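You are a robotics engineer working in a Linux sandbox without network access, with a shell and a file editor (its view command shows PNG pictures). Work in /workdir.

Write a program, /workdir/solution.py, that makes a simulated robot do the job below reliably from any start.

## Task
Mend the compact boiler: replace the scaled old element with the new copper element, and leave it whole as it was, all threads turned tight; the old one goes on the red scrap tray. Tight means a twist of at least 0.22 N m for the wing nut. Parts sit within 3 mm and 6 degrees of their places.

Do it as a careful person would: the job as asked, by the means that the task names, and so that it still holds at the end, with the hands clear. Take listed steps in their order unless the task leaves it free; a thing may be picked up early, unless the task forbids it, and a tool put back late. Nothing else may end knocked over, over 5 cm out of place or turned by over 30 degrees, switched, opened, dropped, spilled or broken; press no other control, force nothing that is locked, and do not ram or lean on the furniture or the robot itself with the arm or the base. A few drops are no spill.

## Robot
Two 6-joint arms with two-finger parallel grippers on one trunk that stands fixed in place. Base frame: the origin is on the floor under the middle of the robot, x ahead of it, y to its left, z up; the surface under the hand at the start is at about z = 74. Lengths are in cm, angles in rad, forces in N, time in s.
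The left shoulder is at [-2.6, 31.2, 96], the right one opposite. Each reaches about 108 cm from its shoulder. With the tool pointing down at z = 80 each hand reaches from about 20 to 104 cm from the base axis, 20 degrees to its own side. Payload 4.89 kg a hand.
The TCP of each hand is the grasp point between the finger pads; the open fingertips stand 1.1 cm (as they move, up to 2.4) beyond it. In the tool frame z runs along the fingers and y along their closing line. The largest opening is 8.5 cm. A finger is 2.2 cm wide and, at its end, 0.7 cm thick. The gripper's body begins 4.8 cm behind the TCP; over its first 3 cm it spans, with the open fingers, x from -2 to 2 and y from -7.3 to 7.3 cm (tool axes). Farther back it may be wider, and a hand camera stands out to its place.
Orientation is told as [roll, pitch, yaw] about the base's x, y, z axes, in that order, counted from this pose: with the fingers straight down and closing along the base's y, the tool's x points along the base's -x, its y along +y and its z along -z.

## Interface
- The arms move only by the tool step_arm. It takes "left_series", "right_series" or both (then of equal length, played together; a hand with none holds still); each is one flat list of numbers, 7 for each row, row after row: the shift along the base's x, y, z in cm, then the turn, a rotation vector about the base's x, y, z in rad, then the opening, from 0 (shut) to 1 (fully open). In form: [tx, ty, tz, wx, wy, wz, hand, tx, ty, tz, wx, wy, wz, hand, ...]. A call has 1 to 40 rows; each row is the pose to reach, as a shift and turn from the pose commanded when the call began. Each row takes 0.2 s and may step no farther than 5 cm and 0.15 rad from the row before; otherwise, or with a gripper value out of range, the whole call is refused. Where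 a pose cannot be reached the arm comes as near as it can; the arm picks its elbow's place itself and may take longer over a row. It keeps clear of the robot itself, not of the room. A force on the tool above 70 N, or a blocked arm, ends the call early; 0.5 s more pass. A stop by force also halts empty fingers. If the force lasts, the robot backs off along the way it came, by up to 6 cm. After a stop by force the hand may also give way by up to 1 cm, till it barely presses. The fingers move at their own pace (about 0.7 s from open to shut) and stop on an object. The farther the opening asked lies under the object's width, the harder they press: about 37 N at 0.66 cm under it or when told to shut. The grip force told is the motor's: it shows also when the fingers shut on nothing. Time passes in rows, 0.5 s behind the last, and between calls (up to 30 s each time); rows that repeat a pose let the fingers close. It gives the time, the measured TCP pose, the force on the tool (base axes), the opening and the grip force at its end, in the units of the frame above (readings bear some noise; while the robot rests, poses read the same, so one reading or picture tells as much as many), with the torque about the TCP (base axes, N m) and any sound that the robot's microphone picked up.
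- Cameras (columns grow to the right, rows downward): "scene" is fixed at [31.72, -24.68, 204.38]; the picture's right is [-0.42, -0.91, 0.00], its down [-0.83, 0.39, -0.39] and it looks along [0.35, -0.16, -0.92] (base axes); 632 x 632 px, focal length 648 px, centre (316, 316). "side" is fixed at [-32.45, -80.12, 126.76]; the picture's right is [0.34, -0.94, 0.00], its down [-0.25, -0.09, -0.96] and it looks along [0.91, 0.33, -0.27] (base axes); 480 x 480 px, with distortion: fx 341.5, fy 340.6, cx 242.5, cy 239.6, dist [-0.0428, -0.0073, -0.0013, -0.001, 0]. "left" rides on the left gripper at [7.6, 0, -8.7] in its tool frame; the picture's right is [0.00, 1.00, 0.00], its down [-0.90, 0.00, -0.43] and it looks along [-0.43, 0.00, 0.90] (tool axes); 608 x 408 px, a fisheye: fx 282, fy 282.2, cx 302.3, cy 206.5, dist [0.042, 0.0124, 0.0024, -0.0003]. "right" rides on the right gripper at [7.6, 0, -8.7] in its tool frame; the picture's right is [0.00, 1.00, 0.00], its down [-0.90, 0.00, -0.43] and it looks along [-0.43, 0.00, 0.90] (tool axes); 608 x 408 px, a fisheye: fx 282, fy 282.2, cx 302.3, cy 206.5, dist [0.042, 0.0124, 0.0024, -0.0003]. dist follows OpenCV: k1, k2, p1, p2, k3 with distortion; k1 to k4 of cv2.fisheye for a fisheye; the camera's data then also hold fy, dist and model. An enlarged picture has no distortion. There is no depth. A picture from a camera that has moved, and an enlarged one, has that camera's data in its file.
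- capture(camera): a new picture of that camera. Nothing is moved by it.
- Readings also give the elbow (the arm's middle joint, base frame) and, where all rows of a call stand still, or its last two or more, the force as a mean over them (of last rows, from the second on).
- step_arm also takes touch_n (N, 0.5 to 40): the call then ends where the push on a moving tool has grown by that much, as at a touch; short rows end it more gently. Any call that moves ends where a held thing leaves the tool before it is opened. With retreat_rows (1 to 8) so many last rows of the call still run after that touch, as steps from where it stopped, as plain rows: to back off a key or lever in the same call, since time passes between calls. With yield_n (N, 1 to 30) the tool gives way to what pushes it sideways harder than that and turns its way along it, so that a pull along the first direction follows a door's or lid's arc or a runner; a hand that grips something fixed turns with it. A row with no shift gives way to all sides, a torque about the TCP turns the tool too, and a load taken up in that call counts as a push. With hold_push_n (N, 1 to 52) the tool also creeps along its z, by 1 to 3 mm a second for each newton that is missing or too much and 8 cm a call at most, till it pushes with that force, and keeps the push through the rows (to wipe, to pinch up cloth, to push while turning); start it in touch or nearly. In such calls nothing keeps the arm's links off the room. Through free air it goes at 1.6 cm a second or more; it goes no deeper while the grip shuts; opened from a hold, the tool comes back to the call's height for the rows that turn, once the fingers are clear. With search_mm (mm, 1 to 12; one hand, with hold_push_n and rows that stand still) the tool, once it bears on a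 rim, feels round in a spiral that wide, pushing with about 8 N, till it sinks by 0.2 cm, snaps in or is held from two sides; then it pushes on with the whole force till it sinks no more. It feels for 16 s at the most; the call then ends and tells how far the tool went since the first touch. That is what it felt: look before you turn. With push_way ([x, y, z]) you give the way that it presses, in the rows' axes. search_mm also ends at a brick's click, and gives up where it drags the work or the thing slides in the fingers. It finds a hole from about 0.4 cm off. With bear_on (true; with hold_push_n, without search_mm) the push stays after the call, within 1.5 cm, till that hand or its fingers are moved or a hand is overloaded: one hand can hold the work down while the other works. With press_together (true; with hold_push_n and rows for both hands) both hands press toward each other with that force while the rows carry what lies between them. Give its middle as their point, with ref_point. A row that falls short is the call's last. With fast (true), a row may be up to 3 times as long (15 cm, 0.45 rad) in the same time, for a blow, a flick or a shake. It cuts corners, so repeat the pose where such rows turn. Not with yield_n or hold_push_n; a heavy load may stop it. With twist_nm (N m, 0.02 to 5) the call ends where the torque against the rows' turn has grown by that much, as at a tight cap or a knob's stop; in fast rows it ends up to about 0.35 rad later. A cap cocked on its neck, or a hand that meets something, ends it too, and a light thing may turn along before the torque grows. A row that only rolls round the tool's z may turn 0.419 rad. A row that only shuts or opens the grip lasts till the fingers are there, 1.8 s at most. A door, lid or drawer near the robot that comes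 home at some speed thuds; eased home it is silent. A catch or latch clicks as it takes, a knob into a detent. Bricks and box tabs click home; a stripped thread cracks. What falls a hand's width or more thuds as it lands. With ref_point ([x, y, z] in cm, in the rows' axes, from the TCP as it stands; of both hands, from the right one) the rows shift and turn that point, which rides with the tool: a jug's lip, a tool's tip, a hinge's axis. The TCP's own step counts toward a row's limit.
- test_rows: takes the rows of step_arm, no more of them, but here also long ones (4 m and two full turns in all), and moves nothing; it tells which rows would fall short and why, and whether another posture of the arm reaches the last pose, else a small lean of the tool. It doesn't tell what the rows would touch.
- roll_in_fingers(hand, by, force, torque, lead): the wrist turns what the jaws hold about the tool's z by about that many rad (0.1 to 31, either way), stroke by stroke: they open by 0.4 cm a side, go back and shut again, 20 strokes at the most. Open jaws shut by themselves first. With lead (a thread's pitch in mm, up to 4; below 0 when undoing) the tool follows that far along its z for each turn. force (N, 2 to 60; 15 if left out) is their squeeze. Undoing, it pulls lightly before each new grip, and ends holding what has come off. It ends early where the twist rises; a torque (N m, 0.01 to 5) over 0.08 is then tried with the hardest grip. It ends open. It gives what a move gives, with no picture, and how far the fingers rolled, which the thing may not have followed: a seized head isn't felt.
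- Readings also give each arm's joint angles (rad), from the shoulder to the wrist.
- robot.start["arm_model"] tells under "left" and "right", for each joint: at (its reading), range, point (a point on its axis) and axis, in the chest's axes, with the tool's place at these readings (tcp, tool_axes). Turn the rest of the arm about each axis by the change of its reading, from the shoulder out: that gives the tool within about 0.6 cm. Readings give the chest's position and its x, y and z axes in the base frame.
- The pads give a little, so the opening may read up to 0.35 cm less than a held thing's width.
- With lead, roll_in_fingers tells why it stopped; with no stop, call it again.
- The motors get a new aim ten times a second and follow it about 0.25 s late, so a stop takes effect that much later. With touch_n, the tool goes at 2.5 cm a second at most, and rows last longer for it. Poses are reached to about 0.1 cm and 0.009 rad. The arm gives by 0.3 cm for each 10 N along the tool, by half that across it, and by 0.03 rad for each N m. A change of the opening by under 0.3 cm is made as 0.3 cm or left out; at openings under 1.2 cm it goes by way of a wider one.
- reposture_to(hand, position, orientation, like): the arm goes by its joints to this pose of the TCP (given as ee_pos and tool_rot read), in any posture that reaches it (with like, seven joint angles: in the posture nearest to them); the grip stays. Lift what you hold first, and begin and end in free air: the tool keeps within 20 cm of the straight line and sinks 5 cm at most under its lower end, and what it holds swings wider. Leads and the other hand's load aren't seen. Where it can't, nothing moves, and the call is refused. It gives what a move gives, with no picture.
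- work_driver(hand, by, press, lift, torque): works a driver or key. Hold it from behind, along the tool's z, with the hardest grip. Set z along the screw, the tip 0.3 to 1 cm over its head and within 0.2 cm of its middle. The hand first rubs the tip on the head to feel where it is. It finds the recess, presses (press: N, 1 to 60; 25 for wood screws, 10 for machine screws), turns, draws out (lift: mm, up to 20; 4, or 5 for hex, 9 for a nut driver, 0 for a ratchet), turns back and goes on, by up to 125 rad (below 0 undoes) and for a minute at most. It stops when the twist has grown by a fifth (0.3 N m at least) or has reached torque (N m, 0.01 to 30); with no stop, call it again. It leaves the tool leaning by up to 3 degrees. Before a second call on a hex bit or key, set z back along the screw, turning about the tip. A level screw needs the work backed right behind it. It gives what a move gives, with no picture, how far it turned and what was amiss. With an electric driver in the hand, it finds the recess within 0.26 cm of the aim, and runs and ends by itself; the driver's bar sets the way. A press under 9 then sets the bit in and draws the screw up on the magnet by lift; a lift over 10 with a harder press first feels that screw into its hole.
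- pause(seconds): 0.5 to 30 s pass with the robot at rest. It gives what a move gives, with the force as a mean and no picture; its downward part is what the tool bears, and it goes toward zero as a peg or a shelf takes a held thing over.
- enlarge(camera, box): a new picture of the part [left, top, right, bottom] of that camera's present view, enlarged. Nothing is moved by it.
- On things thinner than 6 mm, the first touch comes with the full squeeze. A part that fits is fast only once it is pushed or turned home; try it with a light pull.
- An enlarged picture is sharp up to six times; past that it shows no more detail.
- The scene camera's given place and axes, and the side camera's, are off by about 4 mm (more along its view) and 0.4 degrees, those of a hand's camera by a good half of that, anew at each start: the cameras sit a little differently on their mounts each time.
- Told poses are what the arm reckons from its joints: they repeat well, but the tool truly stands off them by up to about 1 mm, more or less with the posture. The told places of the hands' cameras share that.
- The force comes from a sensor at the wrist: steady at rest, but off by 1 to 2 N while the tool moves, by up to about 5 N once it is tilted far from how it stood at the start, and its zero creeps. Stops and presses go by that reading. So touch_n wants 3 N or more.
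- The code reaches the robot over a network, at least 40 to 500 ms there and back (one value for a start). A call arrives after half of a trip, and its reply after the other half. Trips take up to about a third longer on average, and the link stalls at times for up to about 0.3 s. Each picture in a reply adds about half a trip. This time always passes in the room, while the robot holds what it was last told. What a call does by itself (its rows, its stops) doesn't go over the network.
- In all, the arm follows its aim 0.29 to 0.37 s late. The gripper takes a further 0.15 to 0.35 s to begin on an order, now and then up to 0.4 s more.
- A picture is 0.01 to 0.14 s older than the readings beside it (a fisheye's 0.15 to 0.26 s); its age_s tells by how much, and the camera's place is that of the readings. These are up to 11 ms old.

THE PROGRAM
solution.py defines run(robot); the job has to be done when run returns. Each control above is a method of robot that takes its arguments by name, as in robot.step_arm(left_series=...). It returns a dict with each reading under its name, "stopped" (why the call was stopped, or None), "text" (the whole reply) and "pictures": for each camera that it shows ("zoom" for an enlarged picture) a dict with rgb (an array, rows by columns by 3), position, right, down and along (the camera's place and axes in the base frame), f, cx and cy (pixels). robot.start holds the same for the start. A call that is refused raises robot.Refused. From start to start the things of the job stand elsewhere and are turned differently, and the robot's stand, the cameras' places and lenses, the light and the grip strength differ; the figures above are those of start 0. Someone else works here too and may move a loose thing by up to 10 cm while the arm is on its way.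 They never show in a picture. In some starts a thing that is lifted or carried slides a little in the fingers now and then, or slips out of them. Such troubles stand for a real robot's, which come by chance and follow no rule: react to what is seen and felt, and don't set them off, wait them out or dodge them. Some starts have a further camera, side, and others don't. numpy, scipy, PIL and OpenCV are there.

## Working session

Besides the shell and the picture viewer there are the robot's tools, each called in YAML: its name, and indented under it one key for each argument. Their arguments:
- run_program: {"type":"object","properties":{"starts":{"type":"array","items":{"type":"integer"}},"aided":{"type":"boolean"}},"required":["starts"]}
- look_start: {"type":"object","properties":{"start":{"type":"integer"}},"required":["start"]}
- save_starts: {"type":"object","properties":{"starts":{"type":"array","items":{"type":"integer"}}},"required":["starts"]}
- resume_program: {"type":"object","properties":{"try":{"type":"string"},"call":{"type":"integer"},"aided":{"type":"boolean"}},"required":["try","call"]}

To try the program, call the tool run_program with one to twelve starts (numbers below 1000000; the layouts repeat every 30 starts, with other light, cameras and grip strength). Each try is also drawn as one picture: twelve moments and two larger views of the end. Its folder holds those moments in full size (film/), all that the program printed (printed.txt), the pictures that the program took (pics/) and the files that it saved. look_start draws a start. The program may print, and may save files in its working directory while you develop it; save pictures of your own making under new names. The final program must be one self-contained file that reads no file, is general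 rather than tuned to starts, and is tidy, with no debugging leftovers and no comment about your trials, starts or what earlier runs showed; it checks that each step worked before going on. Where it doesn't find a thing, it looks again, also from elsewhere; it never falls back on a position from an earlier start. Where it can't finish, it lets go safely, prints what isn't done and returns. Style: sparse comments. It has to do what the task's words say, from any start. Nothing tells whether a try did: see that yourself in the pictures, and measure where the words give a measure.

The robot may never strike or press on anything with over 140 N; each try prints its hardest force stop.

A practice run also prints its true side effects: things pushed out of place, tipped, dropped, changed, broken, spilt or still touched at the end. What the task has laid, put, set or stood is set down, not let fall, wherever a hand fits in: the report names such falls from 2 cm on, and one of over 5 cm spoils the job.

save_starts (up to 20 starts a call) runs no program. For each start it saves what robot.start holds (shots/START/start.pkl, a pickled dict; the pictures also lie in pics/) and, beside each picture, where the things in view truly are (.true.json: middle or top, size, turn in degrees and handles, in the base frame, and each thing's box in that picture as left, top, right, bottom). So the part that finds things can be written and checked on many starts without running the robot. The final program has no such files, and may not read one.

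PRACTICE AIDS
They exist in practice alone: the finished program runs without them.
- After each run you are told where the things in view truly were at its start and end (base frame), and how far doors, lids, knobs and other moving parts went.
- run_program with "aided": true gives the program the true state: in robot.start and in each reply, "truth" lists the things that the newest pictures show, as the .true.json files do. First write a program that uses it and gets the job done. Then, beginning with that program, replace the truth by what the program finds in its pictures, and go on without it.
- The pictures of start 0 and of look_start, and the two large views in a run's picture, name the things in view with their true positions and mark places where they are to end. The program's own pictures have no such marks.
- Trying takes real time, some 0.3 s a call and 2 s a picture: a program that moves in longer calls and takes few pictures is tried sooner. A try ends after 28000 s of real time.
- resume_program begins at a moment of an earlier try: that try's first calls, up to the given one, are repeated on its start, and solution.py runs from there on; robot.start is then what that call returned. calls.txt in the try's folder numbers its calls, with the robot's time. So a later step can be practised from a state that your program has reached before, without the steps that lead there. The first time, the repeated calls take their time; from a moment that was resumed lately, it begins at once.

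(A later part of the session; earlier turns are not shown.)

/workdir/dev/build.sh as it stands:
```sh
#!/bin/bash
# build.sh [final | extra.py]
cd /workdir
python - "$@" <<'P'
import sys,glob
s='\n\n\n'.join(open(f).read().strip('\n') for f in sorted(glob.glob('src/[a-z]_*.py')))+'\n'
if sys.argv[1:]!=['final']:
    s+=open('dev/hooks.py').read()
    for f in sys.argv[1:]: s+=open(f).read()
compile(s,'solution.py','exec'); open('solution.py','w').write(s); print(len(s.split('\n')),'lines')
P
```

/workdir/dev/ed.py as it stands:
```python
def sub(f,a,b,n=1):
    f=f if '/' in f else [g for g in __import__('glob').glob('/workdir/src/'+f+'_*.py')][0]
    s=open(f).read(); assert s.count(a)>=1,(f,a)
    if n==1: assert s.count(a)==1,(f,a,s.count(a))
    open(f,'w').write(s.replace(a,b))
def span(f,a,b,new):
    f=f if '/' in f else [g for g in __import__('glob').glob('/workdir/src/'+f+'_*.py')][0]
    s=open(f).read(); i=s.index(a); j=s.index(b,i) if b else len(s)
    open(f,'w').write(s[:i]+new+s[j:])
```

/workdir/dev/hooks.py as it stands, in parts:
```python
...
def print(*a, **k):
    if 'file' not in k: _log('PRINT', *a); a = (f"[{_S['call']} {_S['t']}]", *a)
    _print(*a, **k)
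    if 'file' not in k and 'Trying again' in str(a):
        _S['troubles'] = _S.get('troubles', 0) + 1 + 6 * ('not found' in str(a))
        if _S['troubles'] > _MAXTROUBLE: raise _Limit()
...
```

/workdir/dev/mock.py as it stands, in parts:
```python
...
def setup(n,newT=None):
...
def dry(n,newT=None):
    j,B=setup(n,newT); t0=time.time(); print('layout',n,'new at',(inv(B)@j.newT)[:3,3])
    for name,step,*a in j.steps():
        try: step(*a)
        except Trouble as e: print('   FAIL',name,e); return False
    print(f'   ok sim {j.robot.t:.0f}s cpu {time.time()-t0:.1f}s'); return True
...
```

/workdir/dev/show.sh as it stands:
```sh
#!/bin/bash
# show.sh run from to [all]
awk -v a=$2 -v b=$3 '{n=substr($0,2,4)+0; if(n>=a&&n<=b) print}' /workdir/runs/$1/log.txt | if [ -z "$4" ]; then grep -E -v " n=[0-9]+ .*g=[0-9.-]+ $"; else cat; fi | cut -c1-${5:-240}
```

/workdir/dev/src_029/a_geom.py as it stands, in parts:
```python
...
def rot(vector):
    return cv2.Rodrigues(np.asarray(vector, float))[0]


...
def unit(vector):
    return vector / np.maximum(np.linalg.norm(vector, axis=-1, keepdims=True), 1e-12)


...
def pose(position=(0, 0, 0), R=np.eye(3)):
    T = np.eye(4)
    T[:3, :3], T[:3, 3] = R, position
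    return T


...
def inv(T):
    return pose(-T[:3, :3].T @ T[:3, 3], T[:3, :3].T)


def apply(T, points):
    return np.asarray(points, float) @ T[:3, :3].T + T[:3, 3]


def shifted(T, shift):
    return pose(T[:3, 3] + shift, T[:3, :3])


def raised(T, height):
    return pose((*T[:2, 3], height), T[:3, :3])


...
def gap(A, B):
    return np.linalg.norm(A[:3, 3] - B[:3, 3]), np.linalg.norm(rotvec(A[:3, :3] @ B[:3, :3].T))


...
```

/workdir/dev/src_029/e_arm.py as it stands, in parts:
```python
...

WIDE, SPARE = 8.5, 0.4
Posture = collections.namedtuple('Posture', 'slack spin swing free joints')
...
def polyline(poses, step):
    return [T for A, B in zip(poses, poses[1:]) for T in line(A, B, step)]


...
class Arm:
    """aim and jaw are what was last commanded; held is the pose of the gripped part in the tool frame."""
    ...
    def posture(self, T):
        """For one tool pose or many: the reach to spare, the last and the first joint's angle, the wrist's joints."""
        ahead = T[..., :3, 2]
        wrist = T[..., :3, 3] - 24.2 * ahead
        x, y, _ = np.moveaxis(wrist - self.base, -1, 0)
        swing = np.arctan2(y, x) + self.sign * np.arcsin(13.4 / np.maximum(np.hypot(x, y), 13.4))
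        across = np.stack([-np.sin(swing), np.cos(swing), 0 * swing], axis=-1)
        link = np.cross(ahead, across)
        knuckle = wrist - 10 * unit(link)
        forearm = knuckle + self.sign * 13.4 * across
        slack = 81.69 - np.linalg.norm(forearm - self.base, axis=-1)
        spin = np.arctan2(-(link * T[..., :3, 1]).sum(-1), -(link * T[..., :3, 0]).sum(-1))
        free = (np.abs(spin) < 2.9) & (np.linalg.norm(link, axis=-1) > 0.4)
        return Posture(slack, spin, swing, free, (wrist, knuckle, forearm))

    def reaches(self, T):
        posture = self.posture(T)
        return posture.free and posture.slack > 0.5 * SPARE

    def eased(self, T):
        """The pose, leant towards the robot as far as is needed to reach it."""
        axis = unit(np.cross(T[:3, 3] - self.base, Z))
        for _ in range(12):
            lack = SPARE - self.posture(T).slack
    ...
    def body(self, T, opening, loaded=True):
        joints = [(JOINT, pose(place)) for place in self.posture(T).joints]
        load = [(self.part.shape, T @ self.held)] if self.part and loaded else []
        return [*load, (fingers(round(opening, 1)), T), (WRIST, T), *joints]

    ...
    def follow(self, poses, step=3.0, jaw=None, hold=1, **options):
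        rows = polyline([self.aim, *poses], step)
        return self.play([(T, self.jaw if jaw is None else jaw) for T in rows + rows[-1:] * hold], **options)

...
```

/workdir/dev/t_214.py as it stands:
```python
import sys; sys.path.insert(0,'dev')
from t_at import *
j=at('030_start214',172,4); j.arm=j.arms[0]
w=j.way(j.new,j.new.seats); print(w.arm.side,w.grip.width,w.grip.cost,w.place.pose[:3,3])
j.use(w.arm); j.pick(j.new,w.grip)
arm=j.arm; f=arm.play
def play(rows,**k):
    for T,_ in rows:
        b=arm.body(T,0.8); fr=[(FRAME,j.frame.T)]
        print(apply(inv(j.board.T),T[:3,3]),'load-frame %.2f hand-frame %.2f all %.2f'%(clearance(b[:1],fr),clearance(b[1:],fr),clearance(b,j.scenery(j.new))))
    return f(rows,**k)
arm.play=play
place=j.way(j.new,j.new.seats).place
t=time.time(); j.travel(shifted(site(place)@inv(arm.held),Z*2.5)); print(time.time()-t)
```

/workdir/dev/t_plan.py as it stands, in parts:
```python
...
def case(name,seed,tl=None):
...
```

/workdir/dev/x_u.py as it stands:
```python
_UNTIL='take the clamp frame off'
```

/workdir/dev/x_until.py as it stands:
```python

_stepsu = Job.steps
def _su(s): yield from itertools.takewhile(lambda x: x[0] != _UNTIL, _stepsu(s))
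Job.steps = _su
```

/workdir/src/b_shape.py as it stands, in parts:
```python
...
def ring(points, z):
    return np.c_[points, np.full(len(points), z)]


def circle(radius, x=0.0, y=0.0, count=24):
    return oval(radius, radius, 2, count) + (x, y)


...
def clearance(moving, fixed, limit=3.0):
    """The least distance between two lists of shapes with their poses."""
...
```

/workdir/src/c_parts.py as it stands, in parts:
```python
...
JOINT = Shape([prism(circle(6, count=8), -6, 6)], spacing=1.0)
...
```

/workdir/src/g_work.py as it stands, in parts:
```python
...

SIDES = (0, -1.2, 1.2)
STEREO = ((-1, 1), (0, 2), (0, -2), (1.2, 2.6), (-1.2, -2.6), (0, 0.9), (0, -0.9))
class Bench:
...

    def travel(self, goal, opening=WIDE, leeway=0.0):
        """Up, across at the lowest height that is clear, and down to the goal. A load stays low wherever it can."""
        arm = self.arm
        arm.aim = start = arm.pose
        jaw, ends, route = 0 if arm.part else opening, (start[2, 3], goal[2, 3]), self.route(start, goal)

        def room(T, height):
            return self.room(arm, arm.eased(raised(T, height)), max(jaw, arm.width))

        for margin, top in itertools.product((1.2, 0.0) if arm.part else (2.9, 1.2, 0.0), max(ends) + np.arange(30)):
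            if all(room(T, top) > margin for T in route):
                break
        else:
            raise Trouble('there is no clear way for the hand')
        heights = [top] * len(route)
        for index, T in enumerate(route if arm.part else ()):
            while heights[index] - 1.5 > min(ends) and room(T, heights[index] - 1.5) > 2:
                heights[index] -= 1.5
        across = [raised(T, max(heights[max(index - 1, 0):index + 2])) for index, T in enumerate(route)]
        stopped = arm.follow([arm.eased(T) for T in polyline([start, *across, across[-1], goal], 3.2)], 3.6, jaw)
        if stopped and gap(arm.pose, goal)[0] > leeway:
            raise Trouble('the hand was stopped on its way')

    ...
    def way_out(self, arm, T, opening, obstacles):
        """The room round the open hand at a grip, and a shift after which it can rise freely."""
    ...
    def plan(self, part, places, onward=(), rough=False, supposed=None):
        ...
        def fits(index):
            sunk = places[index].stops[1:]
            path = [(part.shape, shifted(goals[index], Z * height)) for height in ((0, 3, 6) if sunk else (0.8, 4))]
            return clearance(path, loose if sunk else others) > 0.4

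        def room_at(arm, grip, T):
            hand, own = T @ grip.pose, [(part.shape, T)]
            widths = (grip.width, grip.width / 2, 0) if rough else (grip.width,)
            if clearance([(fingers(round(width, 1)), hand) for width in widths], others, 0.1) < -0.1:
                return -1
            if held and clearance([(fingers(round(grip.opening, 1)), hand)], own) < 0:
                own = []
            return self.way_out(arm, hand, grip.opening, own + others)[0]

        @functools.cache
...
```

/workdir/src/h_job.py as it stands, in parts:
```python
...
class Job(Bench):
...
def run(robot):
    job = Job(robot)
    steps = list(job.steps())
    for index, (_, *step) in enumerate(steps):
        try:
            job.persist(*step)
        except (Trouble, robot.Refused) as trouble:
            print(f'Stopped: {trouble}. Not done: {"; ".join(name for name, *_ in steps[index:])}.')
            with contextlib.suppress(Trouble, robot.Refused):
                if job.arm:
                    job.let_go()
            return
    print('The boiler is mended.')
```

```bash
cd /workdir && PYTHONPATH=dev python - <<'P'
from ed import *
sub('g',"""    def travel(self, goal""",'''    def sidestep(self, T, opening):
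        """Level poses from this one to the nearest from which the hand and its load can rise freely."""
        def room(shift):
            return self.room(self.arm, self.arm.eased(shifted(T, shift)), opening)

        here, rises = room(0), np.arange(1, CEILING - T[2, 3])
        shifts = [0 * Z, *(size * way for size in (1.5, 3, 5, 8) for way in ring(circle(1, count=12), 0))]
        for margin, shift in itertools.product((1.2, 0.4), shifts):
            path = [*(shift + Z * rise for rise in rises), *(shift * share for share in (1, 0.75, 0.5, 0.25))]
            if all(room(step) > min(here, margin) - 0.2 for step in path):
                return [T] + [shifted(T, shift)] * (2 if shift.any() else 0)
        return [T]

    def travel(self, goal''')
sub('g',"""        jaw, ends, route = 0 if arm.part else opening, (start[2, 3], goal[2, 3]), self.route(start, goal)

        def room(T, height):
            return self.room(arm, arm.eased(raised(T, height)), max(jaw, arm.width))
""","""        jaw, ends = 0 if arm.part else opening, (start[2, 3], goal[2, 3])
        width = max(jaw, arm.width)
        leaving, arriving = self.sidestep(start, width), self.sidestep(goal, width)[::-1]
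        route = self.route(leaving[-1], arriving[0])

        def room(T, height):
            return self.room(arm, arm.eased(raised(T, height)), width)
""")
sub('g',"""        stopped = arm.follow([arm.eased(T) for T in polyline([start, *across, across[-1], goal], 3.2)], 3.6, jaw)
        if stopped and gap(arm.pose, goal)[0] > leeway:
""","""        path = polyline([*leaving, *across, across[-1], *arriving], 3.2)
        if arm.follow([arm.eased(T) for T in path], 3.6, jaw) and gap(arm.pose, goal)[0] > leeway:
""")
sub('g',"SIDES = (0, -1.2, 1.2)","CEILING = 112\nSIDES = (0, -1.2, 1.2)")
sub('e',"WIDE, SPARE = 8.5, 0.4","WIDE, SPARE, UPPER_ARM, FOREARM = 8.5, 0.4, 42.5, 39.19")
sub('e',"""        slack = 81.69 - np.linalg.norm(forearm - self.base, axis=-1)
""","""        slack = UPPER_ARM + FOREARM - np.linalg.norm(forearm - self.base, axis=-1)
""")
sub('e',"""        joints = [(JOINT, pose(place)) for place in self.posture(T).joints]
""","""        posture = self.posture(T)
        end = posture.joints[-1]
        span = np.linalg.norm(end - self.base)
        bend = math.acos(min((UPPER_ARM ** 2 + span ** 2 - FOREARM ** 2) / (2 * UPPER_ARM * span), 1))
        elbow = self.base + UPPER_ARM * rot(rot(Z * posture.swing) @ Y * -bend) @ unit(end - self.base)
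        joints = [(JOINT, pose(place)) for place in (*posture.joints, *np.linspace(end, elbow, 5)[1:3])]
""")
P
dev/build.sh; OMP_NUM_THREADS=1 python dev/t_214.py; cat > /tmp/el.py <<'P'
import sys; sys.path.insert(0,'dev')
from mock import *
j,B=setup(4)
for a in j.arms:
    b=a.body(a.pose,8.5); print([T[:3,3] for _,T in b[2:]]); m=j.robot.start['arm_model'][a.side]['point']; p=np.array(m)+(0,0,96); print(p[4],p[4]*0.75+p[3]*0.25,(p[4]+p[3])/2)
P
python /tmp/el.py
```

```text
1898 lines
left 0.76 1.2 [-10.5 -23.5  84.4]
[-12.894 -21.802  83.543] load-frame 3.00 hand-frame 2.27 all 2.14
[-15.281 -22.546  83.543] load-frame 3.00 hand-frame 3.00 all 2.96
[-15.281 -22.546  83.543] load-frame 3.00 hand-frame 3.00 all 2.96
[-15.281 -22.546  83.543] load-frame 3.00 hand-frame 3.00 all 2.96
[-15.333 -22.77   83.543] load-frame 3.00 hand-frame 3.00 all 2.43
[-15.385 -22.994  83.543] load-frame 3.00 hand-frame 3.00 all 2.22
[-15.437 -23.218  83.543] load-frame 3.00 hand-frame 3.00 all 2.15
[-15.489 -23.441  83.543] load-frame 3.00 hand-frame 3.00 all 1.98
[-15.541 -23.665  83.543] load-frame 2.93 hand-frame 3.00 all 1.68
[-15.593 -23.889  83.543] load-frame 2.61 hand-frame 3.00 all 1.61
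[-15.645 -24.113  83.543] load-frame 2.17 hand-frame 3.00 all 1.51
[-15.698 -24.337  83.543] load-frame 1.98 hand-frame 3.00 all 1.58
[-15.75  -24.561  83.543] load-frame 2.04 hand-frame 3.00 all 1.81
[-15.802 -24.784  83.543] load-frame 1.92 hand-frame 3.00 all 1.92
[-15.854 -25.008  83.543] load-frame 2.00 hand-frame 3.00 all 2.00
[-15.906 -25.232  83.543] load-frame 1.98 hand-frame 3.00 all 1.98
[-15.958 -25.456  83.543] load-frame 1.91 hand-frame 3.00 all 1.91
[-15.958 -25.456  83.543] load-frame 1.91 hand-frame 3.00 all 1.91
[-15.958 -25.456  82.758] load-frame 2.70 hand-frame 3.00 all 2.22
[-15.958 -25.456  82.758] load-frame 2.70 hand-frame 3.00 all 2.22
[-14.526 -25.009  82.758] load-frame 2.60 hand-frame 3.00 all 2.15
[-14.526 -25.009  82.758] load-frame 2.60 hand-frame 3.00 all 2.15
0.6746129989624023
[array([ 51.07,  31.06, 145.56]), array([ 41.085,  30.506, 145.56 ]), array([ 40.344,  43.886, 145.56 ]), array([ 30.73 ,  43.353, 143.745]), array([ 21.117,  42.82 , 141.93 ])]
[ 40.39  43.18 145.57] [ 30.775  42.655 143.752] [ 21.16   42.13  141.935]
[array([ 54.89 , -11.438, 137.3  ]), array([ 45.412, -14.627, 137.294]), array([ 49.685, -27.328, 137.294]), array([ 40.4  , -30.452, 137.455]), array([ 31.116, -33.575, 137.616])]
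[ 49.44 -26.66 137.31] [ 40.152 -29.782 137.468] [ 30.865 -32.905 137.625]
```

```bash
cd /workdir && cat > dev/t_side.py <<'P'
import sys; sys.path.insert(0,'dev')
import mock; from mock import *
mock.VERB=False
f=Job.sidestep
def ss(s,T,o):
    r=f(s,T,o)
    if len(r)>1: B=inv(s.board.T); print('     sidestep',sys._getframe(2).f_code.co_name,s.arm.side,s.arm.part and s.arm.part.name,apply(B,T[:3,3]),B[:3,:3]@(r[-1]-T)[:3,3],'here %.2f'%s.room(s.arm,s.arm.eased(T),o),'col %.2f'%min(s.room(s.arm,s.arm.eased(raised(T,h)),o) for h in np.arange(T[2,3],CEILING)))
    return r
Job.sidestep=ss
for n in map(int,sys.argv[1:]): dry(n)
P
(OMP_NUM_THREADS=1 python dev/t_side.py 0 1 2 3 4 5 6 7 > /tmp/m1.txt 2>&1 & OMP_NUM_THREADS=1 python dev/t_side.py 8 9 10 11 12 13 14 > /tmp/m2.txt 2>&1; wait); cat /tmp/m1.txt /tmp/m2.txt
```

```text
layout 0 new at [  9.892 -27.377  84.4  ]
   ok sim 530s cpu 8.0s
layout 1 new at [  7.406 -26.824  84.4  ]
   ok sim 538s cpu 8.0s
layout 2 new at [ 11.    -27.5    84.393]
   ok sim 629s cpu 9.5s
layout 3 new at [  9.145 -28.113  84.4  ]
   ok sim 553s cpu 8.4s
layout 4 new at [ -5.333 -27.803  84.4  ]
   ok sim 534s cpu 8.6s
layout 5 new at [ 10.245 -29.761  84.4  ]
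   ok sim 537s cpu 8.2s
layout 6 new at [  6.355 -27.634  84.4  ]
   ok sim 533s cpu 8.0s
layout 7 new at [ 10.407 -27.913  84.4  ]
   ok sim 570s cpu 8.6s
layout 8 new at [  9.127 -28.036  84.4  ]
   ok sim 540s cpu 8.1s
layout 9 new at [ 10.993 -27.227  84.4  ]
   ok sim 531s cpu 8.1s
layout 10 new at [ -5.102 -26.938  84.4  ]
   ok sim 628s cpu 9.6s
layout 11 new at [  6.314 -26.438  84.4  ]
   ok sim 540s cpu 7.9s
layout 12 new at [ 11.391 -29.136  84.4  ]
   ok sim 569s cpu 8.5s
layout 13 new at [ -7.645 -28.715  84.4  ]
   ok sim 547s cpu 14.6s
layout 14 new at [ -6.108 -27.992  84.4  ]
   ok sim 556s cpu 15.4s
```

```bash
cd /workdir && cat dev/t_plan.py dev/t_case.py dev/moved.py; grep -l "is not where it was" runs/0{15,16,18,26,30}_*/printed.txt | xargs grep "is not where"
```

```text
import sys,time; sys.path.insert(0,'dev')
import mock; from mock import *
def stable(shape,com):
    h=ConvexHull(shape.hull); out=[]
    for eq,sx in zip(h.equations,h.simplices):
        n=eq[:3]; on=shape.hull[np.abs(shape.hull@n+eq[3])<0.01]; R=rot(-lean(-n)) if n[2]<0.999 else rot(X*math.pi)
        P=(on@R.T)[:,:2].astype(np.float32); c=R@com
        m=cv2.pointPolygonTest(cv2.convexHull(P),tuple(map(float,c[:2])),True)
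        if m>0.04*abs(com@n+eq[3]) and not any(np.allclose(R,o,atol=0.02) for o in out): out.append(R)
    return out
COM={'thermostat':(0,0,0.2),'left wing nut':(0,0,0.8),'clamp frame':(0,0,0.4),'new element':(0,0,-1.8),'cover':(0,0,4.7),'old element':(0,0,-1.8)}
def case(name,seed,tl=None):
    rng=np.random.default_rng(seed); n=int(rng.integers(15)); j,B=setup(n); j.survey(); j.locate(j.new)
    part=[p for p in j.parts if p.name==name][0]
    order=[j.cover,j.thermostat,*j.nuts,j.frame,j.old,j.new]
    if tilt(j.new.T)<0.5 and np.linalg.norm((j.new.T-j.tube.T)[:2,3])<9: j.new.T=site(j.new.spots[3])
    for p in order[:order.index(part)]:
        p.T=site(j.scrap[0] if p is j.old else p.spots[2*(p is j.nuts[1])]); p.fixed=False
    Rs=[rot(Y*1.36),rot(Y*math.pi)] if name=='thermostat' else stable(part.shape,np.array(COM[name]))
    tilts=sorted({round(tilt(R),1) for R in Rs}); tl=tl if tl is not None else tilts[seed%len(tilts)]
    Rs=[R for R in Rs if round(tilt(R),1)==tl]; R=Rs[rng.integers(len(Rs))]
    while name in('cover','old element'):
        xy=rng.uniform((-16,16),(9,40)); g=apply(B,(*xy,74)); T=pose(g)@part.standing(rot(Z*rng.uniform(0,7))@R)
        while clearance([(part.shape,T)],j.scenery(part))<-0.03 and g[2]<80: T=shifted(T,0.1*Z); g[2]+=0.1
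        if g[2]<(78.5 if name=='cover' else 76.5): break
    while name not in('cover','old element'):
        xy=rng.uniform((-17,-10),(3,10)) if 'nut' in name else rng.uniform((-18,-42),(19,-10)) if 'element' in name else rng.uniform((-18,-42),(10,14)); g=j.ground(apply(B,[(*xy,0)]),part)[0]
        T=pose(g)@part.standing(rot(Z*rng.uniform(0,7))@R); P=apply(T,part.shape.hull); P=P[P[:,2]<g[2]+0.1]
        if np.ptp(j.ground(P,part)[:,2])<0.1 and clearance([(part.shape,shifted(T,Z*0.3))],j.scenery(part))>0.1 and (g[2]>90.1 or g[2]<80 or seed%3==0): break
    part.T,part.fixed=T,False; t0=time.time()
    try: j.bring(part,part.seats if part is j.new else j.scrap if part is j.old else part.spots); r='ok'
    except (Trouble,AssertionError) as e: r='FAIL '+str(e)
    print(f'{name} seed {seed} layout {n} at {xy.round(1)} z {g[2]:.0f} tilt {tl} moves {j.moves}: {r} cpu {time.time()-t0:.0f}',flush=True)
    return j
_put=Dry.put; Dry.moves=0
def put(s,p): s.moves+=1; _put(s,p)
Dry.put=put
if __name__=='__main__':
    mock.VERB=len(sys.argv)>4
    for seed in range(int(sys.argv[2]),int(sys.argv[3])): case(sys.argv[1],seed)
"""t_case.py run layout : replays the planner on the last measured pose of a run"""
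import sys,time; sys.path.insert(0,'dev')
import mock; from mock import *
def state(run,n):
    r=[r for r in records(run) if r['kind']=='measure'][-1]
    j,B=setup(n); j.survey(); j.locate(j.new); part=[p for p in j.parts if p.name==r['name']][0]
    order=[j.cover,j.thermostat,*j.nuts,j.frame,j.old,j.new]
    for p in order[:order.index(part)]:
        p.T=site(j.scrap[0] if p is j.old else p.spots[2*(p is j.nuts[1])]); p.fixed=False
    part.T,part.fixed=B@inv(r['board'])@r['T'],False
    return j,part
def why(j,part,ways):
    oth=j.scenery(part); C=collections.defaultdict(list)
    for arm in j.arms:
        for g in ways:
            T=part.T@g.pose; p=arm.posture(T); h=arm.posture(shifted(T,3*Z)); l=math.acos(-T[2,2])
            if l>1.62: continue
            k='spin' if not p.free else 'reach' if h.slack<0 else 'low' if min(x[2] for x in p.joints)<79 else None
            if not k:
                b=arm.body(T,g.opening,False); cs=[(clearance(b,[o],0.8),i) for i,o in enumerate([(part.shape,part.T),*oth])]
                k='ok' if j.way_out(arm,T,g.opening,[(part.shape,part.T),*oth])[0]>0.03 else 'out' if min(cs)[0]>0.03 else f'hit{min(cs)[1]}'
            C[arm.side,round(g.width,1),k].append(round(l,2))
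    for k,v in sorted(C.items()): print(k,len(v),min(v),max(v))
if __name__=='__main__':
    j,part=state(sys.argv[1],int(sys.argv[2])); print(inv(j.board.T)@part.T)
    why(j,part,part.grips)
    try: j.bring(part,part.seats)
    except Trouble as e: print(e)
import sys,pickle,numpy as np,re,glob
np.set_printoptions(precision=1,suppress=True)
def recs(d):
    try: f=open(f'{d}/fits.pkl','rb')
    except OSError: return
    while True:
        try: yield pickle.load(f)
        except Exception: return
for d in sys.argv[1:]:
    last={}; out=[]
    for r in recs(d):
        for t in r['truth'] or []:
            if 'centre' in t and t['name'] in ('compact boiler','repair board','scrap tray','oval gasket'):
                p=np.array(t['centre']); n=t['name']
                if n in last and np.linalg.norm(p-last[n])>1: out.append(f"{n}@{r['call']} {p-last[n]}")
                last[n]=p
    if out: print(d,*out)
runs/015_start31/printed.txt:[147 429.4] Trying again: the new element is not where it was.
runs/030_start214/printed.txt:[153 502.9] Trying again: the new element is not where it was.
runs/030_start214/printed.txt:[223 753.7] Trying again: the clamp frame is not where it was.
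```

```bash
cd /workdir && cat > dev/t_clear.py <<'P'
import sys; sys.path.insert(0,'dev')
import mock; from t_plan import *
mock.VERB=False
W={}
f=Arm.play
def play(s,rows,**k):
    j=s.robot.job; fr=sys._getframe(1); names=[]
    while fr: names.append(fr.f_code.co_name); fr=fr.f_back
    who=next((n for n in names if n in('travel','pick','lower','back_off','put','engage','unscrew','tighten','survey')),'?')
    if who!='survey':
        things=[t for t in (j.board,j.boiler,*j.parts) if t is not s.part]
        path=polyline([s.aim]+[T for T,_ in rows],1.0); w=s.width if s.part else max(rows[-1][1],0.1)
        if s.part or rows[-1][1]>0:
          for t in things:
            if who=='lower' and t in(j.board,j.boiler): continue
            if who in('pick','back_off') and t.name==sys.argv[1]: continue
            c=[clearance(s.body(T,w),[(t.shape,t.T)],1.0) for T in path]
            if min(c)<min(0.3,c[0]-0.05): W[who,t.name,bool(s.part)]=round(float(min(min(c),W.get((who,t.name,bool(s.part)),9))),2)
    return f(s,rows,**k)
Arm.play=play
for seed in range(int(sys.argv[2]),int(sys.argv[3])):
    W.clear(); case(sys.argv[1],seed,1.4 if 'element' in sys.argv[1] and seed%2 else None)
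    if W: print('      ',W)
P
(OMP_NUM_THREADS=1 timeout 560 python dev/t_clear.py "new element" 0 30 > /tmp/m1.txt 2>&1 & OMP_NUM_THREADS=1 timeout 560 python dev/t_clear.py "new element" 30 60 > /tmp/m2.txt 2>&1; wait); cat /tmp/m1.txt /tmp/m2.txt
```

```text
Traceback (most recent call last):
  File "/workdir/dev/t_clear.py", line 22, in <module>
    W.clear(); case(sys.argv[1],seed,1.4 if 'element' in sys.argv[1] and seed%2 else None)
               ~~~~^^^^^^^^^^^^^^^^^^^^^^^^^^^^^^^^^^^^^^^^^^^^^^^^^^^^^^^^^^^^^^^^^^^^^^^
  File "/workdir/dev/t_plan.py", line 13, in case
    rng=np.random.default_rng(seed); n=int(rng.integers(15)); j,B=setup(n); j.survey(); j.locate(j.new)
                                                                            ~~~~~~~~^^
  File "/workdir/src/h_job.py", line 63, in survey
    self.use(max(self.arms, key=lambda arm: arm.posture(self.boiler.T @ tool(100 * Z, 0)).slack))
    ~~~~~~~~^^^^^^^^^^^^^^^^^^^^^^^^^^^^^^^^^^^^^^^^^^^^^^^^^^^^^^^^^^^^^^^^^^^^^^^^^^^^^^^^^^^^^
  File "/workdir/src/g_work.py", line 76, in use
    self.calibrate()
    ~~~~~~~~~~~~~~^^
  File "/workdir/dev/mock.py", line 38, in calibrate
    for turn in -1.3,0,1.3: s.face(apply(s.boiler.T,(-1,0,92)),30 if s.cover.fixed else 23,turn)
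                            ~~~~~~^^^^^^^^^^^^^^^^^^^^^^^^^^^^^^^^^^^^^^^^^^^^^^^^^^^^^^^^^^^^^^
  File "/workdir/src/g_work.py", line 154, in face
    self.travel(T, leeway=8)
    ~~~~~~~~~~~^^^^^^^^^^^^^
  File "/workdir/src/g_work.py", line 136, in travel
    if arm.follow([arm.eased(T) for T in path], 3.6, jaw) and gap(arm.pose, goal)[0] > leeway:
       ~~~~~~~~~~^^^^^^^^^^^^^^^^^^^^^^^^^^^^^^^^^^^^^^^^
  File "/workdir/src/e_arm.py", line 131, in follow
    return self.play([(T, self.jaw if jaw is None else jaw) for T in rows + rows[-1:] * hold], **options)
           ~~~~~~~~~^^^^^^^^^^^^^^^^^^^^^^^^^^^^^^^^^^^^^^^^^^^^^^^^^^^^^^^^^^^^^^^^^^^^^^^^^^^^^^^^^^^^^
  File "/workdir/dev/t_clear.py", line 17, in play
    c=[clearance(s.body(T,w),[(t.shape,t.T)],1.0) for T in path]
       ~~~~~~~~~^^^^^^^^^^^^^^^^^^^^^^^^^^^^^^^^^
  File "/workdir/src/b_shape.py", line 137, in clearance
    if np.linalg.norm(apply(A, a.middle) - apply(B, b.middle)) < a.radius + b.radius + limit:
                                           ~~~~~^^^^^^^^^^^^^
  File "/workdir/src/a_geom.py", line 68, in apply
    return np.asarray(points, float) @ T[:3, :3].T + T[:3, 3]
                                       ~^^^^^^^^
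TypeError: 'NoneType' object is not subscriptable
Traceback (most recent call last):
  File "/workdir/dev/t_clear.py", line 22, in <module>
    W.clear(); case(sys.argv[1],seed,1.4 if 'element' in sys.argv[1] and seed%2 else None)
               ~~~~^^^^^^^^^^^^^^^^^^^^^^^^^^^^^^^^^^^^^^^^^^^^^^^^^^^^^^^^^^^^^^^^^^^^^^^
  File "/workdir/dev/t_plan.py", line 13, in case
    rng=np.random.default_rng(seed); n=int(rng.integers(15)); j,B=setup(n); j.survey(); j.locate(j.new)
                                                                            ~~~~~~~~^^
  File "/workdir/src/h_job.py", line 63, in survey
    self.use(max(self.arms, key=lambda arm: arm.posture(self.boiler.T @ tool(100 * Z, 0)).slack))
    ~~~~~~~~^^^^^^^^^^^^^^^^^^^^^^^^^^^^^^^^^^^^^^^^^^^^^^^^^^^^^^^^^^^^^^^^^^^^^^^^^^^^^^^^^^^^^
  File "/workdir/src/g_work.py", line 76, in use
    self.calibrate()
    ~~~~~~~~~~~~~~^^
  File "/workdir/dev/mock.py", line 38, in calibrate
    for turn in -1.3,0,1.3: s.face(apply(s.boiler.T,(-1,0,92)),30 if s.cover.fixed else 23,turn)
                            ~~~~~~^^^^^^^^^^^^^^^^^^^^^^^^^^^^^^^^^^^^^^^^^^^^^^^^^^^^^^^^^^^^^^
  File "/workdir/src/g_work.py", line 154, in face
    self.travel(T, leeway=8)
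    ~~~~~~~~~~~^^^^^^^^^^^^^
  File "/workdir/src/g_work.py", line 136, in travel
    if arm.follow([arm.eased(T) for T in path], 3.6, jaw) and gap(arm.pose, goal)[0] > leeway:
       ~~~~~~~~~~^^^^^^^^^^^^^^^^^^^^^^^^^^^^^^^^^^^^^^^^
  File "/workdir/src/e_arm.py", line 131, in follow
    return self.play([(T, self.jaw if jaw is None else jaw) for T in rows + rows[-1:] * hold], **options)
           ~~~~~~~~~^^^^^^^^^^^^^^^^^^^^^^^^^^^^^^^^^^^^^^^^^^^^^^^^^^^^^^^^^^^^^^^^^^^^^^^^^^^^^^^^^^^^^
  File "/workdir/dev/t_clear.py", line 17, in play
    c=[clearance(s.body(T,w),[(t.shape,t.T)],1.0) for T in path]
       ~~~~~~~~~^^^^^^^^^^^^^^^^^^^^^^^^^^^^^^^^^
  File "/workdir/src/b_shape.py", line 137, in clearance
    if np.linalg.norm(apply(A, a.middle) - apply(B, b.middle)) < a.radius + b.radius + limit:
                                           ~~~~~^^^^^^^^^^^^^
  File "/workdir/src/a_geom.py", line 68, in apply
    return np.asarray(points, float) @ T[:3, :3].T + T[:3, 3]
                                       ~^^^^^^^^
TypeError: 'NoneType' object is not subscriptable
```

```bash
cd /workdir && sed -i "s/if who!='survey':/if 'survey' not in names:/" dev/t_clear.py
(OMP_NUM_THREADS=1 timeout 560 python dev/t_clear.py "new element" 0 30 > /tmp/m1.txt 2>&1 & OMP_NUM_THREADS=1 timeout 560 python dev/t_clear.py "new element" 30 60 > /tmp/m2.txt 2>&1; wait); cat /tmp/m1.txt /tmp/m2.txt | sed 's/new element seed//' | cut -c1-200
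```

```text
 0 layout 12 at [ -8.  -40.7] z 74 tilt 0.0 moves 1: ok cpu 2
 1 layout 7 at [ 11.2 -32.3] z 75 tilt 1.4 moves 3: ok cpu 8
       {('pick', 'board', False): 0.14}
 2 layout 12 at [-11.3 -22.7] z 75 tilt 1.4 moves 2: ok cpu 4
       {('travel', 'clamp frame', False): 0.03}
 3 layout 12 at [-12.1 -18.5] z 75 tilt 1.4 moves 2: ok cpu 4
 4 layout 10 at [ 17.4 -13.1] z 74 tilt 3.1 moves 3: ok cpu 7
       {('pick', 'boiler', False): 0.2}
 5 layout 10 at [-14.  -19.8] z 75 tilt 1.4 moves 1: ok cpu 2
 6 layout 6 at [ -5.8 -20.2] z 75 tilt 1.3 moves 1: ok cpu 2
       {('pick', 'clamp frame', False): 0.27, ('pick', 'clamp frame', True): -1.44}
 7 layout 14 at [-11.1 -23.9] z 75 tilt 1.4 moves 1: ok cpu 2
 8 layout 10 at [ 14.2 -29.5] z 75 tilt 2.4 moves 2: ok cpu 5
 9 layout 6 at [ -7.4 -22.7] z 75 tilt 1.4 moves 1: ok cpu 2
       {('pick', 'clamp frame', True): 0.17, ('travel', 'clamp frame', True): 0.21}
 10 layout 11 at [ 12.5 -31.2] z 75 tilt 0.0 moves 1: ok cpu 1
 11 layout 2 at [ -4.3 -25.6] z 75 tilt 1.4 moves 1: ok cpu 1
       {('pick', 'board', False): 0.05}
 12 layout 9 at [-11.  -20.5] z 75 tilt 1.4 moves 2: ok cpu 3
       {('travel', 'clamp frame', False): 0.27, ('pick', 'clamp frame', False): 0.1}
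 13 layout 13 at [  9.6 -18.2] z 75 tilt 1.4 moves 2: ok cpu 3
       {('pick', 'boiler', False): 0.28, ('travel', 'board', True): 0.3}
 14 layout 2 at [ -4.6 -19.5] z 75 tilt 3.1 moves 2: ok cpu 4
       {('pick', 'clamp frame', True): 0.13, ('travel', 'clamp frame', True): -0.07}
 15 layout 13 at [ -5.2 -27.4] z 75 tilt 1.4 moves 2: ok cpu 3
       {('pick', 'board', True): 0.28, ('pick', 'thermostat', True): 0.29, ('travel', 'thermostat', True): 0.29}
 16 layout 8 at [-11.2 -19.7] z 75 tilt 1.3 moves 1: ok cpu 2
 17 layout 11 at [ -8.6 -22.7] z 75 tilt 1.4 moves 1: ok cpu 2
       {('pick', 'thermostat', False): 0.24, ('pick', 'board', False): 0.25, ('pick', 'thermostat', True): -0.11, ('travel', 'clamp frame', True): 0.24}
 18 layout 13 at [  9.9 -19.3] z 75 tilt 2.4 moves 3: ok cpu 7
 19 layout 8 at [ -6.5 -19. ] z 75 tilt 1.4 moves 2: ok cpu 4
       {('pick', 'board', True): 0.05}
 20 layout 13 at [-15.3 -40.3] z 74 tilt 0.0 moves 1: ok cpu 1
 21 layout 4 at [-10.7 -20.5] z 75 tilt 1.4 moves 1: ok cpu 2
 22 layout 11 at [ -7.4 -25.5] z 75 tilt 1.4 moves 1: ok cpu 2
       {('pick', 'thermostat', True): -0.05, ('travel', 'board', True): -0.14}
 23 layout 0 at [ -9.9 -19.1] z 75 tilt 1.4 moves 2: ok cpu 4
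 24 layout 5 at [-14.8 -18.2] z 75 tilt 3.1 moves 3: ok cpu 9
       {('pick', 'boiler', False): 0.14}
 25 layout 7 at [-10.4 -20.5] z 75 tilt 1.4 moves 2: ok cpu 4
 26 layout 12 at [-11.7 -24.3] z 75 tilt 1.3 moves 1: ok cpu 2
 27 layout 0 at [-14.5 -24.6] z 75 tilt 1.4 moves 1: ok cpu 2
 28 layout 9 at [-11.4 -25.4] z 75 tilt 2.4 moves 2: ok cpu 4
 29 layout 14 at [ 11.2 -22.2] z 75 tilt 1.4 moves 3: ok cpu 8
 30 layout 1 at [ -8.7 -21.4] z 75 tilt 0.0 moves 1: ok cpu 1
 31 layout 8 at [ -9.6 -18.8] z 75 tilt 1.4 moves 2: ok cpu 4
 32 layout 13 at [ -6.3 -24.6] z 75 tilt 1.4 moves 1: ok cpu 1
       {('pick', 'board', False): 0.26, ('pick', 'thermostat', False): 0.17}
 33 layout 13 at [  3.8 -30.5] z 85 tilt 1.4 moves 1: ok cpu 1
 34 layout 0 at [ 16.2 -39.1] z 74 tilt 3.1 moves 3: ok cpu 8
 35 layout 1 at [-14.4 -42. ] z 74 tilt 1.4 moves 1: ok cpu 2
 36 layout 5 at [-10.7 -26.5] z 75 tilt 1.3 moves 2: ok cpu 4
 37 layout 2 at [-13.2 -19.3] z 75 tilt 1.4 moves 1: ok cpu 2
       {('pick', 'thermostat', False): 0.12}
 38 layout 3 at [ -8.8 -18.9] z 75 tilt 2.4 moves 2: ok cpu 4
 39 layout 14 at [ 10.3 -20.9] z 75 tilt 1.4 moves 2: ok cpu 4
       {('lower', 'clamp frame', True): -0.05}
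 40 layout 8 at [ -7.2 -19.4] z 75 tilt 0.0 moves 1: ok cpu 2
 41 layout 9 at [ 14.9 -37.8] z 75 tilt 1.4 moves 1: ok cpu 2
 42 layout 1 at [ 12.4 -27.8] z 75 tilt 1.4 moves 2: ok cpu 4
 43 layout 7 at [ -8.2 -28.6] z 75 tilt 1.4 moves 2: ok cpu 4
 44 layout 10 at [-14.8 -24.5] z 75 tilt 3.1 moves 2: ok cpu 4
 45 layout 13 at [-11.5 -19.3] z 75 tilt 1.4 moves 1: ok cpu 2
 46 layout 7 at [ 10.7 -25.6] z 75 tilt 1.3 moves 3: ok cpu 6
       {('pick', 'board', False): 0.05}
 47 layout 1 at [-10.8 -22.5] z 75 tilt 1.4 moves 1: ok cpu 2
 48 layout 1 at [ -4.1 -36.3] z 75 tilt 2.4 moves 3: ok cpu 9
       {('pick', 'thermostat', True): 0.01, ('travel', 'thermostat', True): 0.14, ('lower', 'thermostat', True): -0.21}
 49 layout 0 at [ 10.3 -25.3] z 75 tilt 1.4 moves 2: ok cpu 5
       {('pick', 'board', False): 0.15}
 50 layout 11 at [ 12.8 -24.5] z 75 tilt 0.0 moves 1: ok cpu 1
 51 layout 5 at [ -0.  -30.6] z 85 tilt 1.4 moves 2: ok cpu 4
 52 layout 14 at [ -5.6 -20.6] z 75 tilt 1.4 moves 2: ok cpu 4
 53 layout 11 at [ -5.8 -19.5] z 75 tilt 1.4 moves 2: ok cpu 4
       {('pick', 'clamp frame', True): 0.15, ('travel', 'board', True): 0.29}
 54 layout 4 at [  1.2 -39.5] z 74 tilt 3.1 moves 2: ok cpu 4
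 55 layout 14 at [ -6.4 -23. ] z 75 tilt 1.4 moves 1: ok cpu 2
       {('pick', 'thermostat', False): 0.06, ('pick', 'thermostat', True): -0.17, ('travel', 'clamp frame', True): -0.24}
 56 layout 5 at [ -5.5 -25.8] z 75 tilt 1.3 moves 2: ok cpu 3
       {('pick', 'thermostat', False): 0.07}
 57 layout 0 at [  0.2 -30.9] z 85 tilt 1.4 moves 1: ok cpu 2
 58 layout 7 at [-12.9 -25.1] z 75 tilt 2.4 moves 3: ok cpu 9
       {('pick', 'thermostat', False): 0.28}
 59 layout 11 at [ 10.3 -19.2] z 75 tilt 1.4 moves 1: ok cpu 2
```

```bash
cd /workdir && PYTHONPATH=dev python - <<'P'
from ed import *
sub('g',"""            return self.way_out(arm, hand, grip.opening, own + others)[0]
""","""            room = self.way_out(arm, hand, grip.opening, own + others)[0]
            for rise in (1.5, 3) if room > 0 else ():
                room = clearance(arm.body(shifted(hand, Z * rise), grip.width, False), others, room)
            return room
""")
P
dev/build.sh
(OMP_NUM_THREADS=1 timeout 560 python dev/t_clear.py "new element" 0 30 > /tmp/m1.txt 2>&1 & OMP_NUM_THREADS=1 timeout 560 python dev/t_clear.py "new element" 30 60 > /tmp/m2.txt 2>&1; wait); cat /tmp/m1.txt /tmp/m2.txt | sed 's/new element seed//' | grep -B1 -E "FAIL|frame" | cut -c1-200
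```

```text
1901 lines
 2 layout 12 at [-11.3 -22.7] z 75 tilt 1.4 moves 2: ok cpu 4
       {('travel', 'clamp frame', False): 0.03}
--
 9 layout 6 at [ -7.4 -22.7] z 75 tilt 1.4 moves 1: ok cpu 2
       {('pick', 'clamp frame', True): 0.17, ('travel', 'clamp frame', True): 0.21}
--
 12 layout 9 at [-11.  -20.5] z 75 tilt 1.4 moves 2: ok cpu 4
       {('travel', 'clamp frame', False): 0.27, ('pick', 'clamp frame', False): 0.1}
--
 14 layout 2 at [ -4.6 -19.5] z 75 tilt 3.1 moves 2: ok cpu 4
       {('pick', 'clamp frame', True): 0.13, ('travel', 'clamp frame', True): -0.07}
--
 39 layout 14 at [ 10.3 -20.9] z 75 tilt 1.4 moves 2: ok cpu 4
       {('lower', 'clamp frame', True): -0.05}
--
 53 layout 11 at [ -5.8 -19.5] z 75 tilt 1.4 moves 2: ok cpu 4
       {('pick', 'clamp frame', True): 0.15, ('travel', 'board', True): 0.29}
```

```bash
cd /workdir && PYTHONPATH=dev python - <<'P'
from ed import *
sub('g',"(0.8, 4))]","(0.8, 2.4, 4))]")
sub('g',"room(step) > min(here, margin) - 0.2 for","room(step) > 0.8 * min(here, margin) - 0.05 for")
P
dev/build.sh; awk 'length>120 {print FILENAME":"FNR": "length}' src/*.py
export OMP_NUM_THREADS=1
( (timeout 280 python dev/t_clear.py "left wing nut" 0 30; timeout 280 python dev/t_clear.py "cover" 0 20) > /tmp/m1.txt 2>&1 & (timeout 200 python dev/t_clear.py "thermostat" 0 24; timeout 200 python dev/t_clear.py "clamp frame" 0 24;  timeout 160 python dev/t_clear.py "old element" 0 16) > /tmp/m2.txt 2>&1; wait); cat /tmp/m1.txt /tmp/m2.txt | grep -c ": ok"; cat /tmp/m1.txt /tmp/m2.txt | grep -B1 -E "FAIL|: -|Error" | cut -c1-220
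```

```text
1901 lines
src/g_work.py:396: 121
108
cover seed 8 layout 10 at [ 5.7 25.4] z 78 tilt 0.0 moves 1: ok cpu 1
cover seed 9 layout 6 at [-8.8 30.5] z 78 tilt 1.6 moves 5: FAIL the cover cannot be turned the right way up cpu 112
--
cover seed 13 layout 13 at [ 5.4 35.5] z 78 tilt 1.6 moves 2: ok cpu 5
       {('pick', 'thermostat', False): -0.99}
--
clamp frame seed 3 layout 12 at [ -8.2 -22.5] z 75 tilt 0.0 moves 1: ok cpu 1
clamp frame seed 4 layout 10 at [  0.9 -15.3] z 75 tilt 1.6 moves 0: FAIL no hand can move the clamp frame cpu 1
--
clamp frame seed 14 layout 2 at [ -8.7 -25. ] z 75 tilt 3.1 moves 3: ok cpu 3
       {('pick', 'thermostat', False): 0.21, ('lower', 'old element', True): -0.21, ('pick', 'boiler', False): 0.05}
--
       {('pick', 'board', False): 0.04, ('travel', 'new element', True): 0.0, ('pick', 'boiler', False): 0.05}
clamp frame seed 21 layout 4 at [ -8.5 -17.3] z 75 tilt 0.0 moves 0: FAIL no hand can move the clamp frame cpu 1
--
old element seed 6 layout 6 at [-4.6 28.9] z 76 tilt 1.3 moves 1: ok cpu 7
       {('lower', 'cover', True): -0.4}
--
old element seed 15 layout 13 at [ 3.6 24.7] z 76 tilt 1.4 moves 1: ok cpu 2
       {('lower', 'cover', True): -0.15}
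```

```bash
cd /workdir && head -20 dev/lib.py; sed -n 392,398p src/g_work.py
```

```text
import glob,os,pickle
import numpy as np
np.set_printoptions(precision=3, suppress=True, linewidth=170)
for _f in sorted(glob.glob('/workdir/src/[a-z]_*.py')):
    exec(compile(open(_f).read(),_f,'exec'),globals())
class FakeArm:
    def __init__(s): s.mount=np.zeros(6); s.width=8.5; s.pose=np.eye(4); s.part=None
def load(run,arm=None,widths={}):
    out=[]
    for i,s in enumerate(pickle.load(open(f'/workdir/runs/{run}/shots.pkl','rb'))):
        if arm: arm.pose=pose(s['p'],s['R']); arm.width=widths.get(i,8.5)
        v=View(s['pic'],arm); v.tag=s['tag']; v.truth=s.get('truth'); v.tool=pose(s['p'],s['R']); out.append(v)
    return out
def overlay(view,items,others=(),up=1.0,gamma=0.6):
    im=(255*(view.rgb/255.)**gamma).astype(np.uint8)
    im=cv2.resize(im,None,fx=up,fy=up,interpolation=cv2.INTER_CUBIC)
    for k,(shape,T) in enumerate(items):
        idx=view.visible(shape,T,[o for j,o in enumerate(items) if j!=k]+list(others))
        if not len(idx): continue
        px,n=view.normals(apply(T,shape.points[idx]),shape.ways[idx]@T[:3,:3].T)

        @functools.cache
        def fits(index):
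            sunk = places[index].stops[1:]
            path = [(part.shape, shifted(goals[index], Z * height)) for height in ((0, 3, 6) if sunk else (0.8, 2.4, 4))]
            return clearance(path, loose if sunk else others) > 0.4
```

```bash
cd /workdir && PYTHONPATH=dev python - <<'P'
from ed import *
sub('g',"""            sunk = places[index].stops[1:]
            path = [(part.shape, shifted(goals[index], Z * height)) for height in ((0, 3, 6) if sunk else (0.8, 2.4, 4))]
            return clearance(path, loose if sunk else others) > 0.4
""","""            heights, obstacles = ((0, 3, 6), loose) if places[index].stops[1:] else ((0.8, 2.4, 4), others)
            return clearance([(part.shape, shifted(goals[index], Z * height)) for height in heights], obstacles) > 0.4
""")
sub('dev/lib.py',"glob.glob('/workdir/src/[a-z]_*.py')","glob.glob(os.environ.get('SRC','/workdir/src')+'/[a-z]_*.py')")
P
export OMP_NUM_THREADS=1
(SRC=/workdir/dev/src_029 python dev/t_plan.py "clamp frame" 0 24 | grep FAIL; SRC=/workdir/dev/src_029 timeout 300 python dev/t_plan.py cover 9 10 ) & python dev/t_plan.py cover 13 14 v; python dev/t_plan.py "old element" 6 7 v;  wait
```

```text
   cover           right pick lean 0.60 spin -0.06 slack -1.1 | put (-9.9,-49.6) tilt 1.6 lean 0.97 spin  0.11 slack 12.8 w 6.652689351851997
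   cover           right pick lean 1.03 spin  1.44 slack 43.0 | put (-16.0,24.0) tilt 0.0 lean 0.60 spin  0.60 slack  9.0 w 2.6
cover seed 13 layout 13 at [ 5.4 35.5] z 78 tilt 1.6 moves 2: ok cpu 4
   old element     left  pick lean 0.57 spin -1.66 slack 38.4 | put (0.0,26.5) tilt 0.0 lean 0.92 spin -2.77 slack 35.7 w 0.76
old element seed 6 layout 6 at [-4.6 28.9] z 76 tilt 1.3 moves 1: ok cpu 6
clamp frame seed 4 layout 10 at [  0.9 -15.3] z 75 tilt 1.6 moves 0: FAIL no hand can move the clamp frame cpu 1
clamp frame seed 21 layout 4 at [ -8.5 -17.3] z 75 tilt 0.0 moves 0: FAIL no hand can move the clamp frame cpu 2
cover seed 9 layout 6 at [-8.8 30.5] z 78 tilt 1.6 moves 5: FAIL the cover cannot be turned the right way up cpu 73/workdir/dev/src_029/e_arm.py:126: UserWarning: Gimbal lock detected. Setting third angle to zero since it is not possible to uniquely determine all angles.
  return self.play([(T, self.jaw if jaw is None else jaw) for T in rows + rows[-1:] * hold], **options)
/workdir/dev/src_029/e_arm.py:143: UserWarning: Gimbal lock detected. Setting third angle to zero since it is not possible to uniquely determine all angles.
  self.play([(self.aim, opening)])
```

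```bash
cd /workdir && export OMP_NUM_THREADS=1; (python dev/t_side.py 0 1 2 3 4 5 6 7 > /tmp/m1.txt 2>&1 & python dev/t_side.py 8 9 10 11 12 13 14 > /tmp/m2.txt 2>&1; wait); grep -hvE "^layout" /tmp/m1.txt /tmp/m2.txt | paste -s; python dev/resume.py 030_start214 160 4 left 'fit the new element' 'new element' && echo "_UNTIL='screw the left wing nut on'" > dev/x_u.py && dev/build.sh dev/x_res.py dev/x_until.py dev/x_u.py
```

```text
   ok sim 530s cpu 7.9s	   ok sim 538s cpu 8.2s	   ok sim 629s cpu 9.9s	   ok sim 553s cpu 9.1s	   ok sim 534s cpu 9.0s	   ok sim 537s cpu 9.0s	   ok sim 533s cpu 8.8s	   ok sim 570s cpu 9.3s	   ok sim 540s cpu 8.6s	   ok sim 531s cpu 8.5s	   ok sim 628s cpu 9.9s	   ok sim 540s cpu 8.4s	   ok sim 569s cpu 8.8s	   ok sim 547s cpu 16.8s	   ok sim 556s cpu 18.3s
1926 lines
```

resume_program:
  try: "030_start214"
  call: 160
  aided: true

```text
start 214: the program ran to its end; ended at 795 s after 82 calls; force stops 0; side effects: none; picture: runs/031_start214/film.png
truly, at the start (base frame, cm): new copper element middle [74.5, -16.6, 81.2], turned 101.0 degrees; service cover middle [80.8, 11.0, 93.6], turned -93.0 degrees; red scrap tray top [81.9, 37.4, 75.6], turned -93.0 degrees
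truly, at the end (base frame, cm): new copper element middle [80.9, 10.9, 87.1], turned 88.0 degrees; clamp frame middle [80.9, 10.9, 91.5], turned -93.0 degrees; wing nut middle [72.4, 16.9, 91.2], turned -2.0 degrees; wing nut middle [72.2, 13.1, 91.2], turned -2.0 degrees; stem thermostat middle [69.2, -21.6, 80.6], turned -78.0 degrees; service cover middle [65.8, 35.6, 79.4], turned -92.0 degrees; scaled old element middle [82.0, 37.2, 81.6], turned -93.0 degrees; red scrap tray top [82.0, 37.4, 75.6], turned -93.0 degrees; compact boiler middle [81.8, 10.8, 83.9], turned -93.0 degrees; repair board middle [79.6, 11.0, 79.7], turned -93.0 degrees; scrap tray middle [82.0, 37.4, 76.7], turned -93.0 degrees
[80 793.3] The boiler is mended.
```

```bash
cd /workdir && dev/show.sh 031_start214 0 82 "" 170 | grep -E ">>|<<|PRINT|heard"; PYTHONPATH=dev python - <<'P'
from ed import *
sub('h',"""        except (Trouble, robot.Refused) as trouble:
            print(f'Stopped""","""        except Exception as trouble:
            print(f'Stopped""")
P
cp -r src dev/src_031; dev/build.sh
```

```text
[   1  525.3] >> locate new element
[  17  599.7] >> pick new element (0.76, 1.2)
[  24  629.6] >> put ('board', array([-10.5, -23.5,  84.4]), 0.0)
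[  24  629.6] >> lower ('board', array([-10.5, -23.5,  84.4]), 0.0)
[  28  642.9] << lower True height 0.33 ERR [0.19 0.24 0.33] yaw -0.2 tilt 0.2/1
[  30  647.1] >> locate new element
[  42  724.7] >> pick new element (2.16, 0.0)
[  49  740.9] >> put ('boiler', array([ 0. ,  0. , 90.2]), 0.0)
[  49  740.9] >> lower ('boiler', array([ 0. ,  0. , 90.2]), 0.0)
[  59  759.6] << lower True height 0.17 ERR [0.12 0.06 0.17] yaw -0.3 tilt 0.3/0
[  63  764.0] >> pick clamp frame (5.6, 0.0)
[  70  779.0] >> put ('boiler', array([ 0. ,  0. , 90.8]), 0.0)
[  70  779.0] >> lower ('boiler', array([ 0. ,  0. , 90.8]), 0.0)
[  76  789.0] << lower True height 0.19 ERR [0.09 0.07 0.18] yaw 0.2 tilt 0.1/0
[  80  793.3] PRINT The boiler is mended.
1900 lines
```

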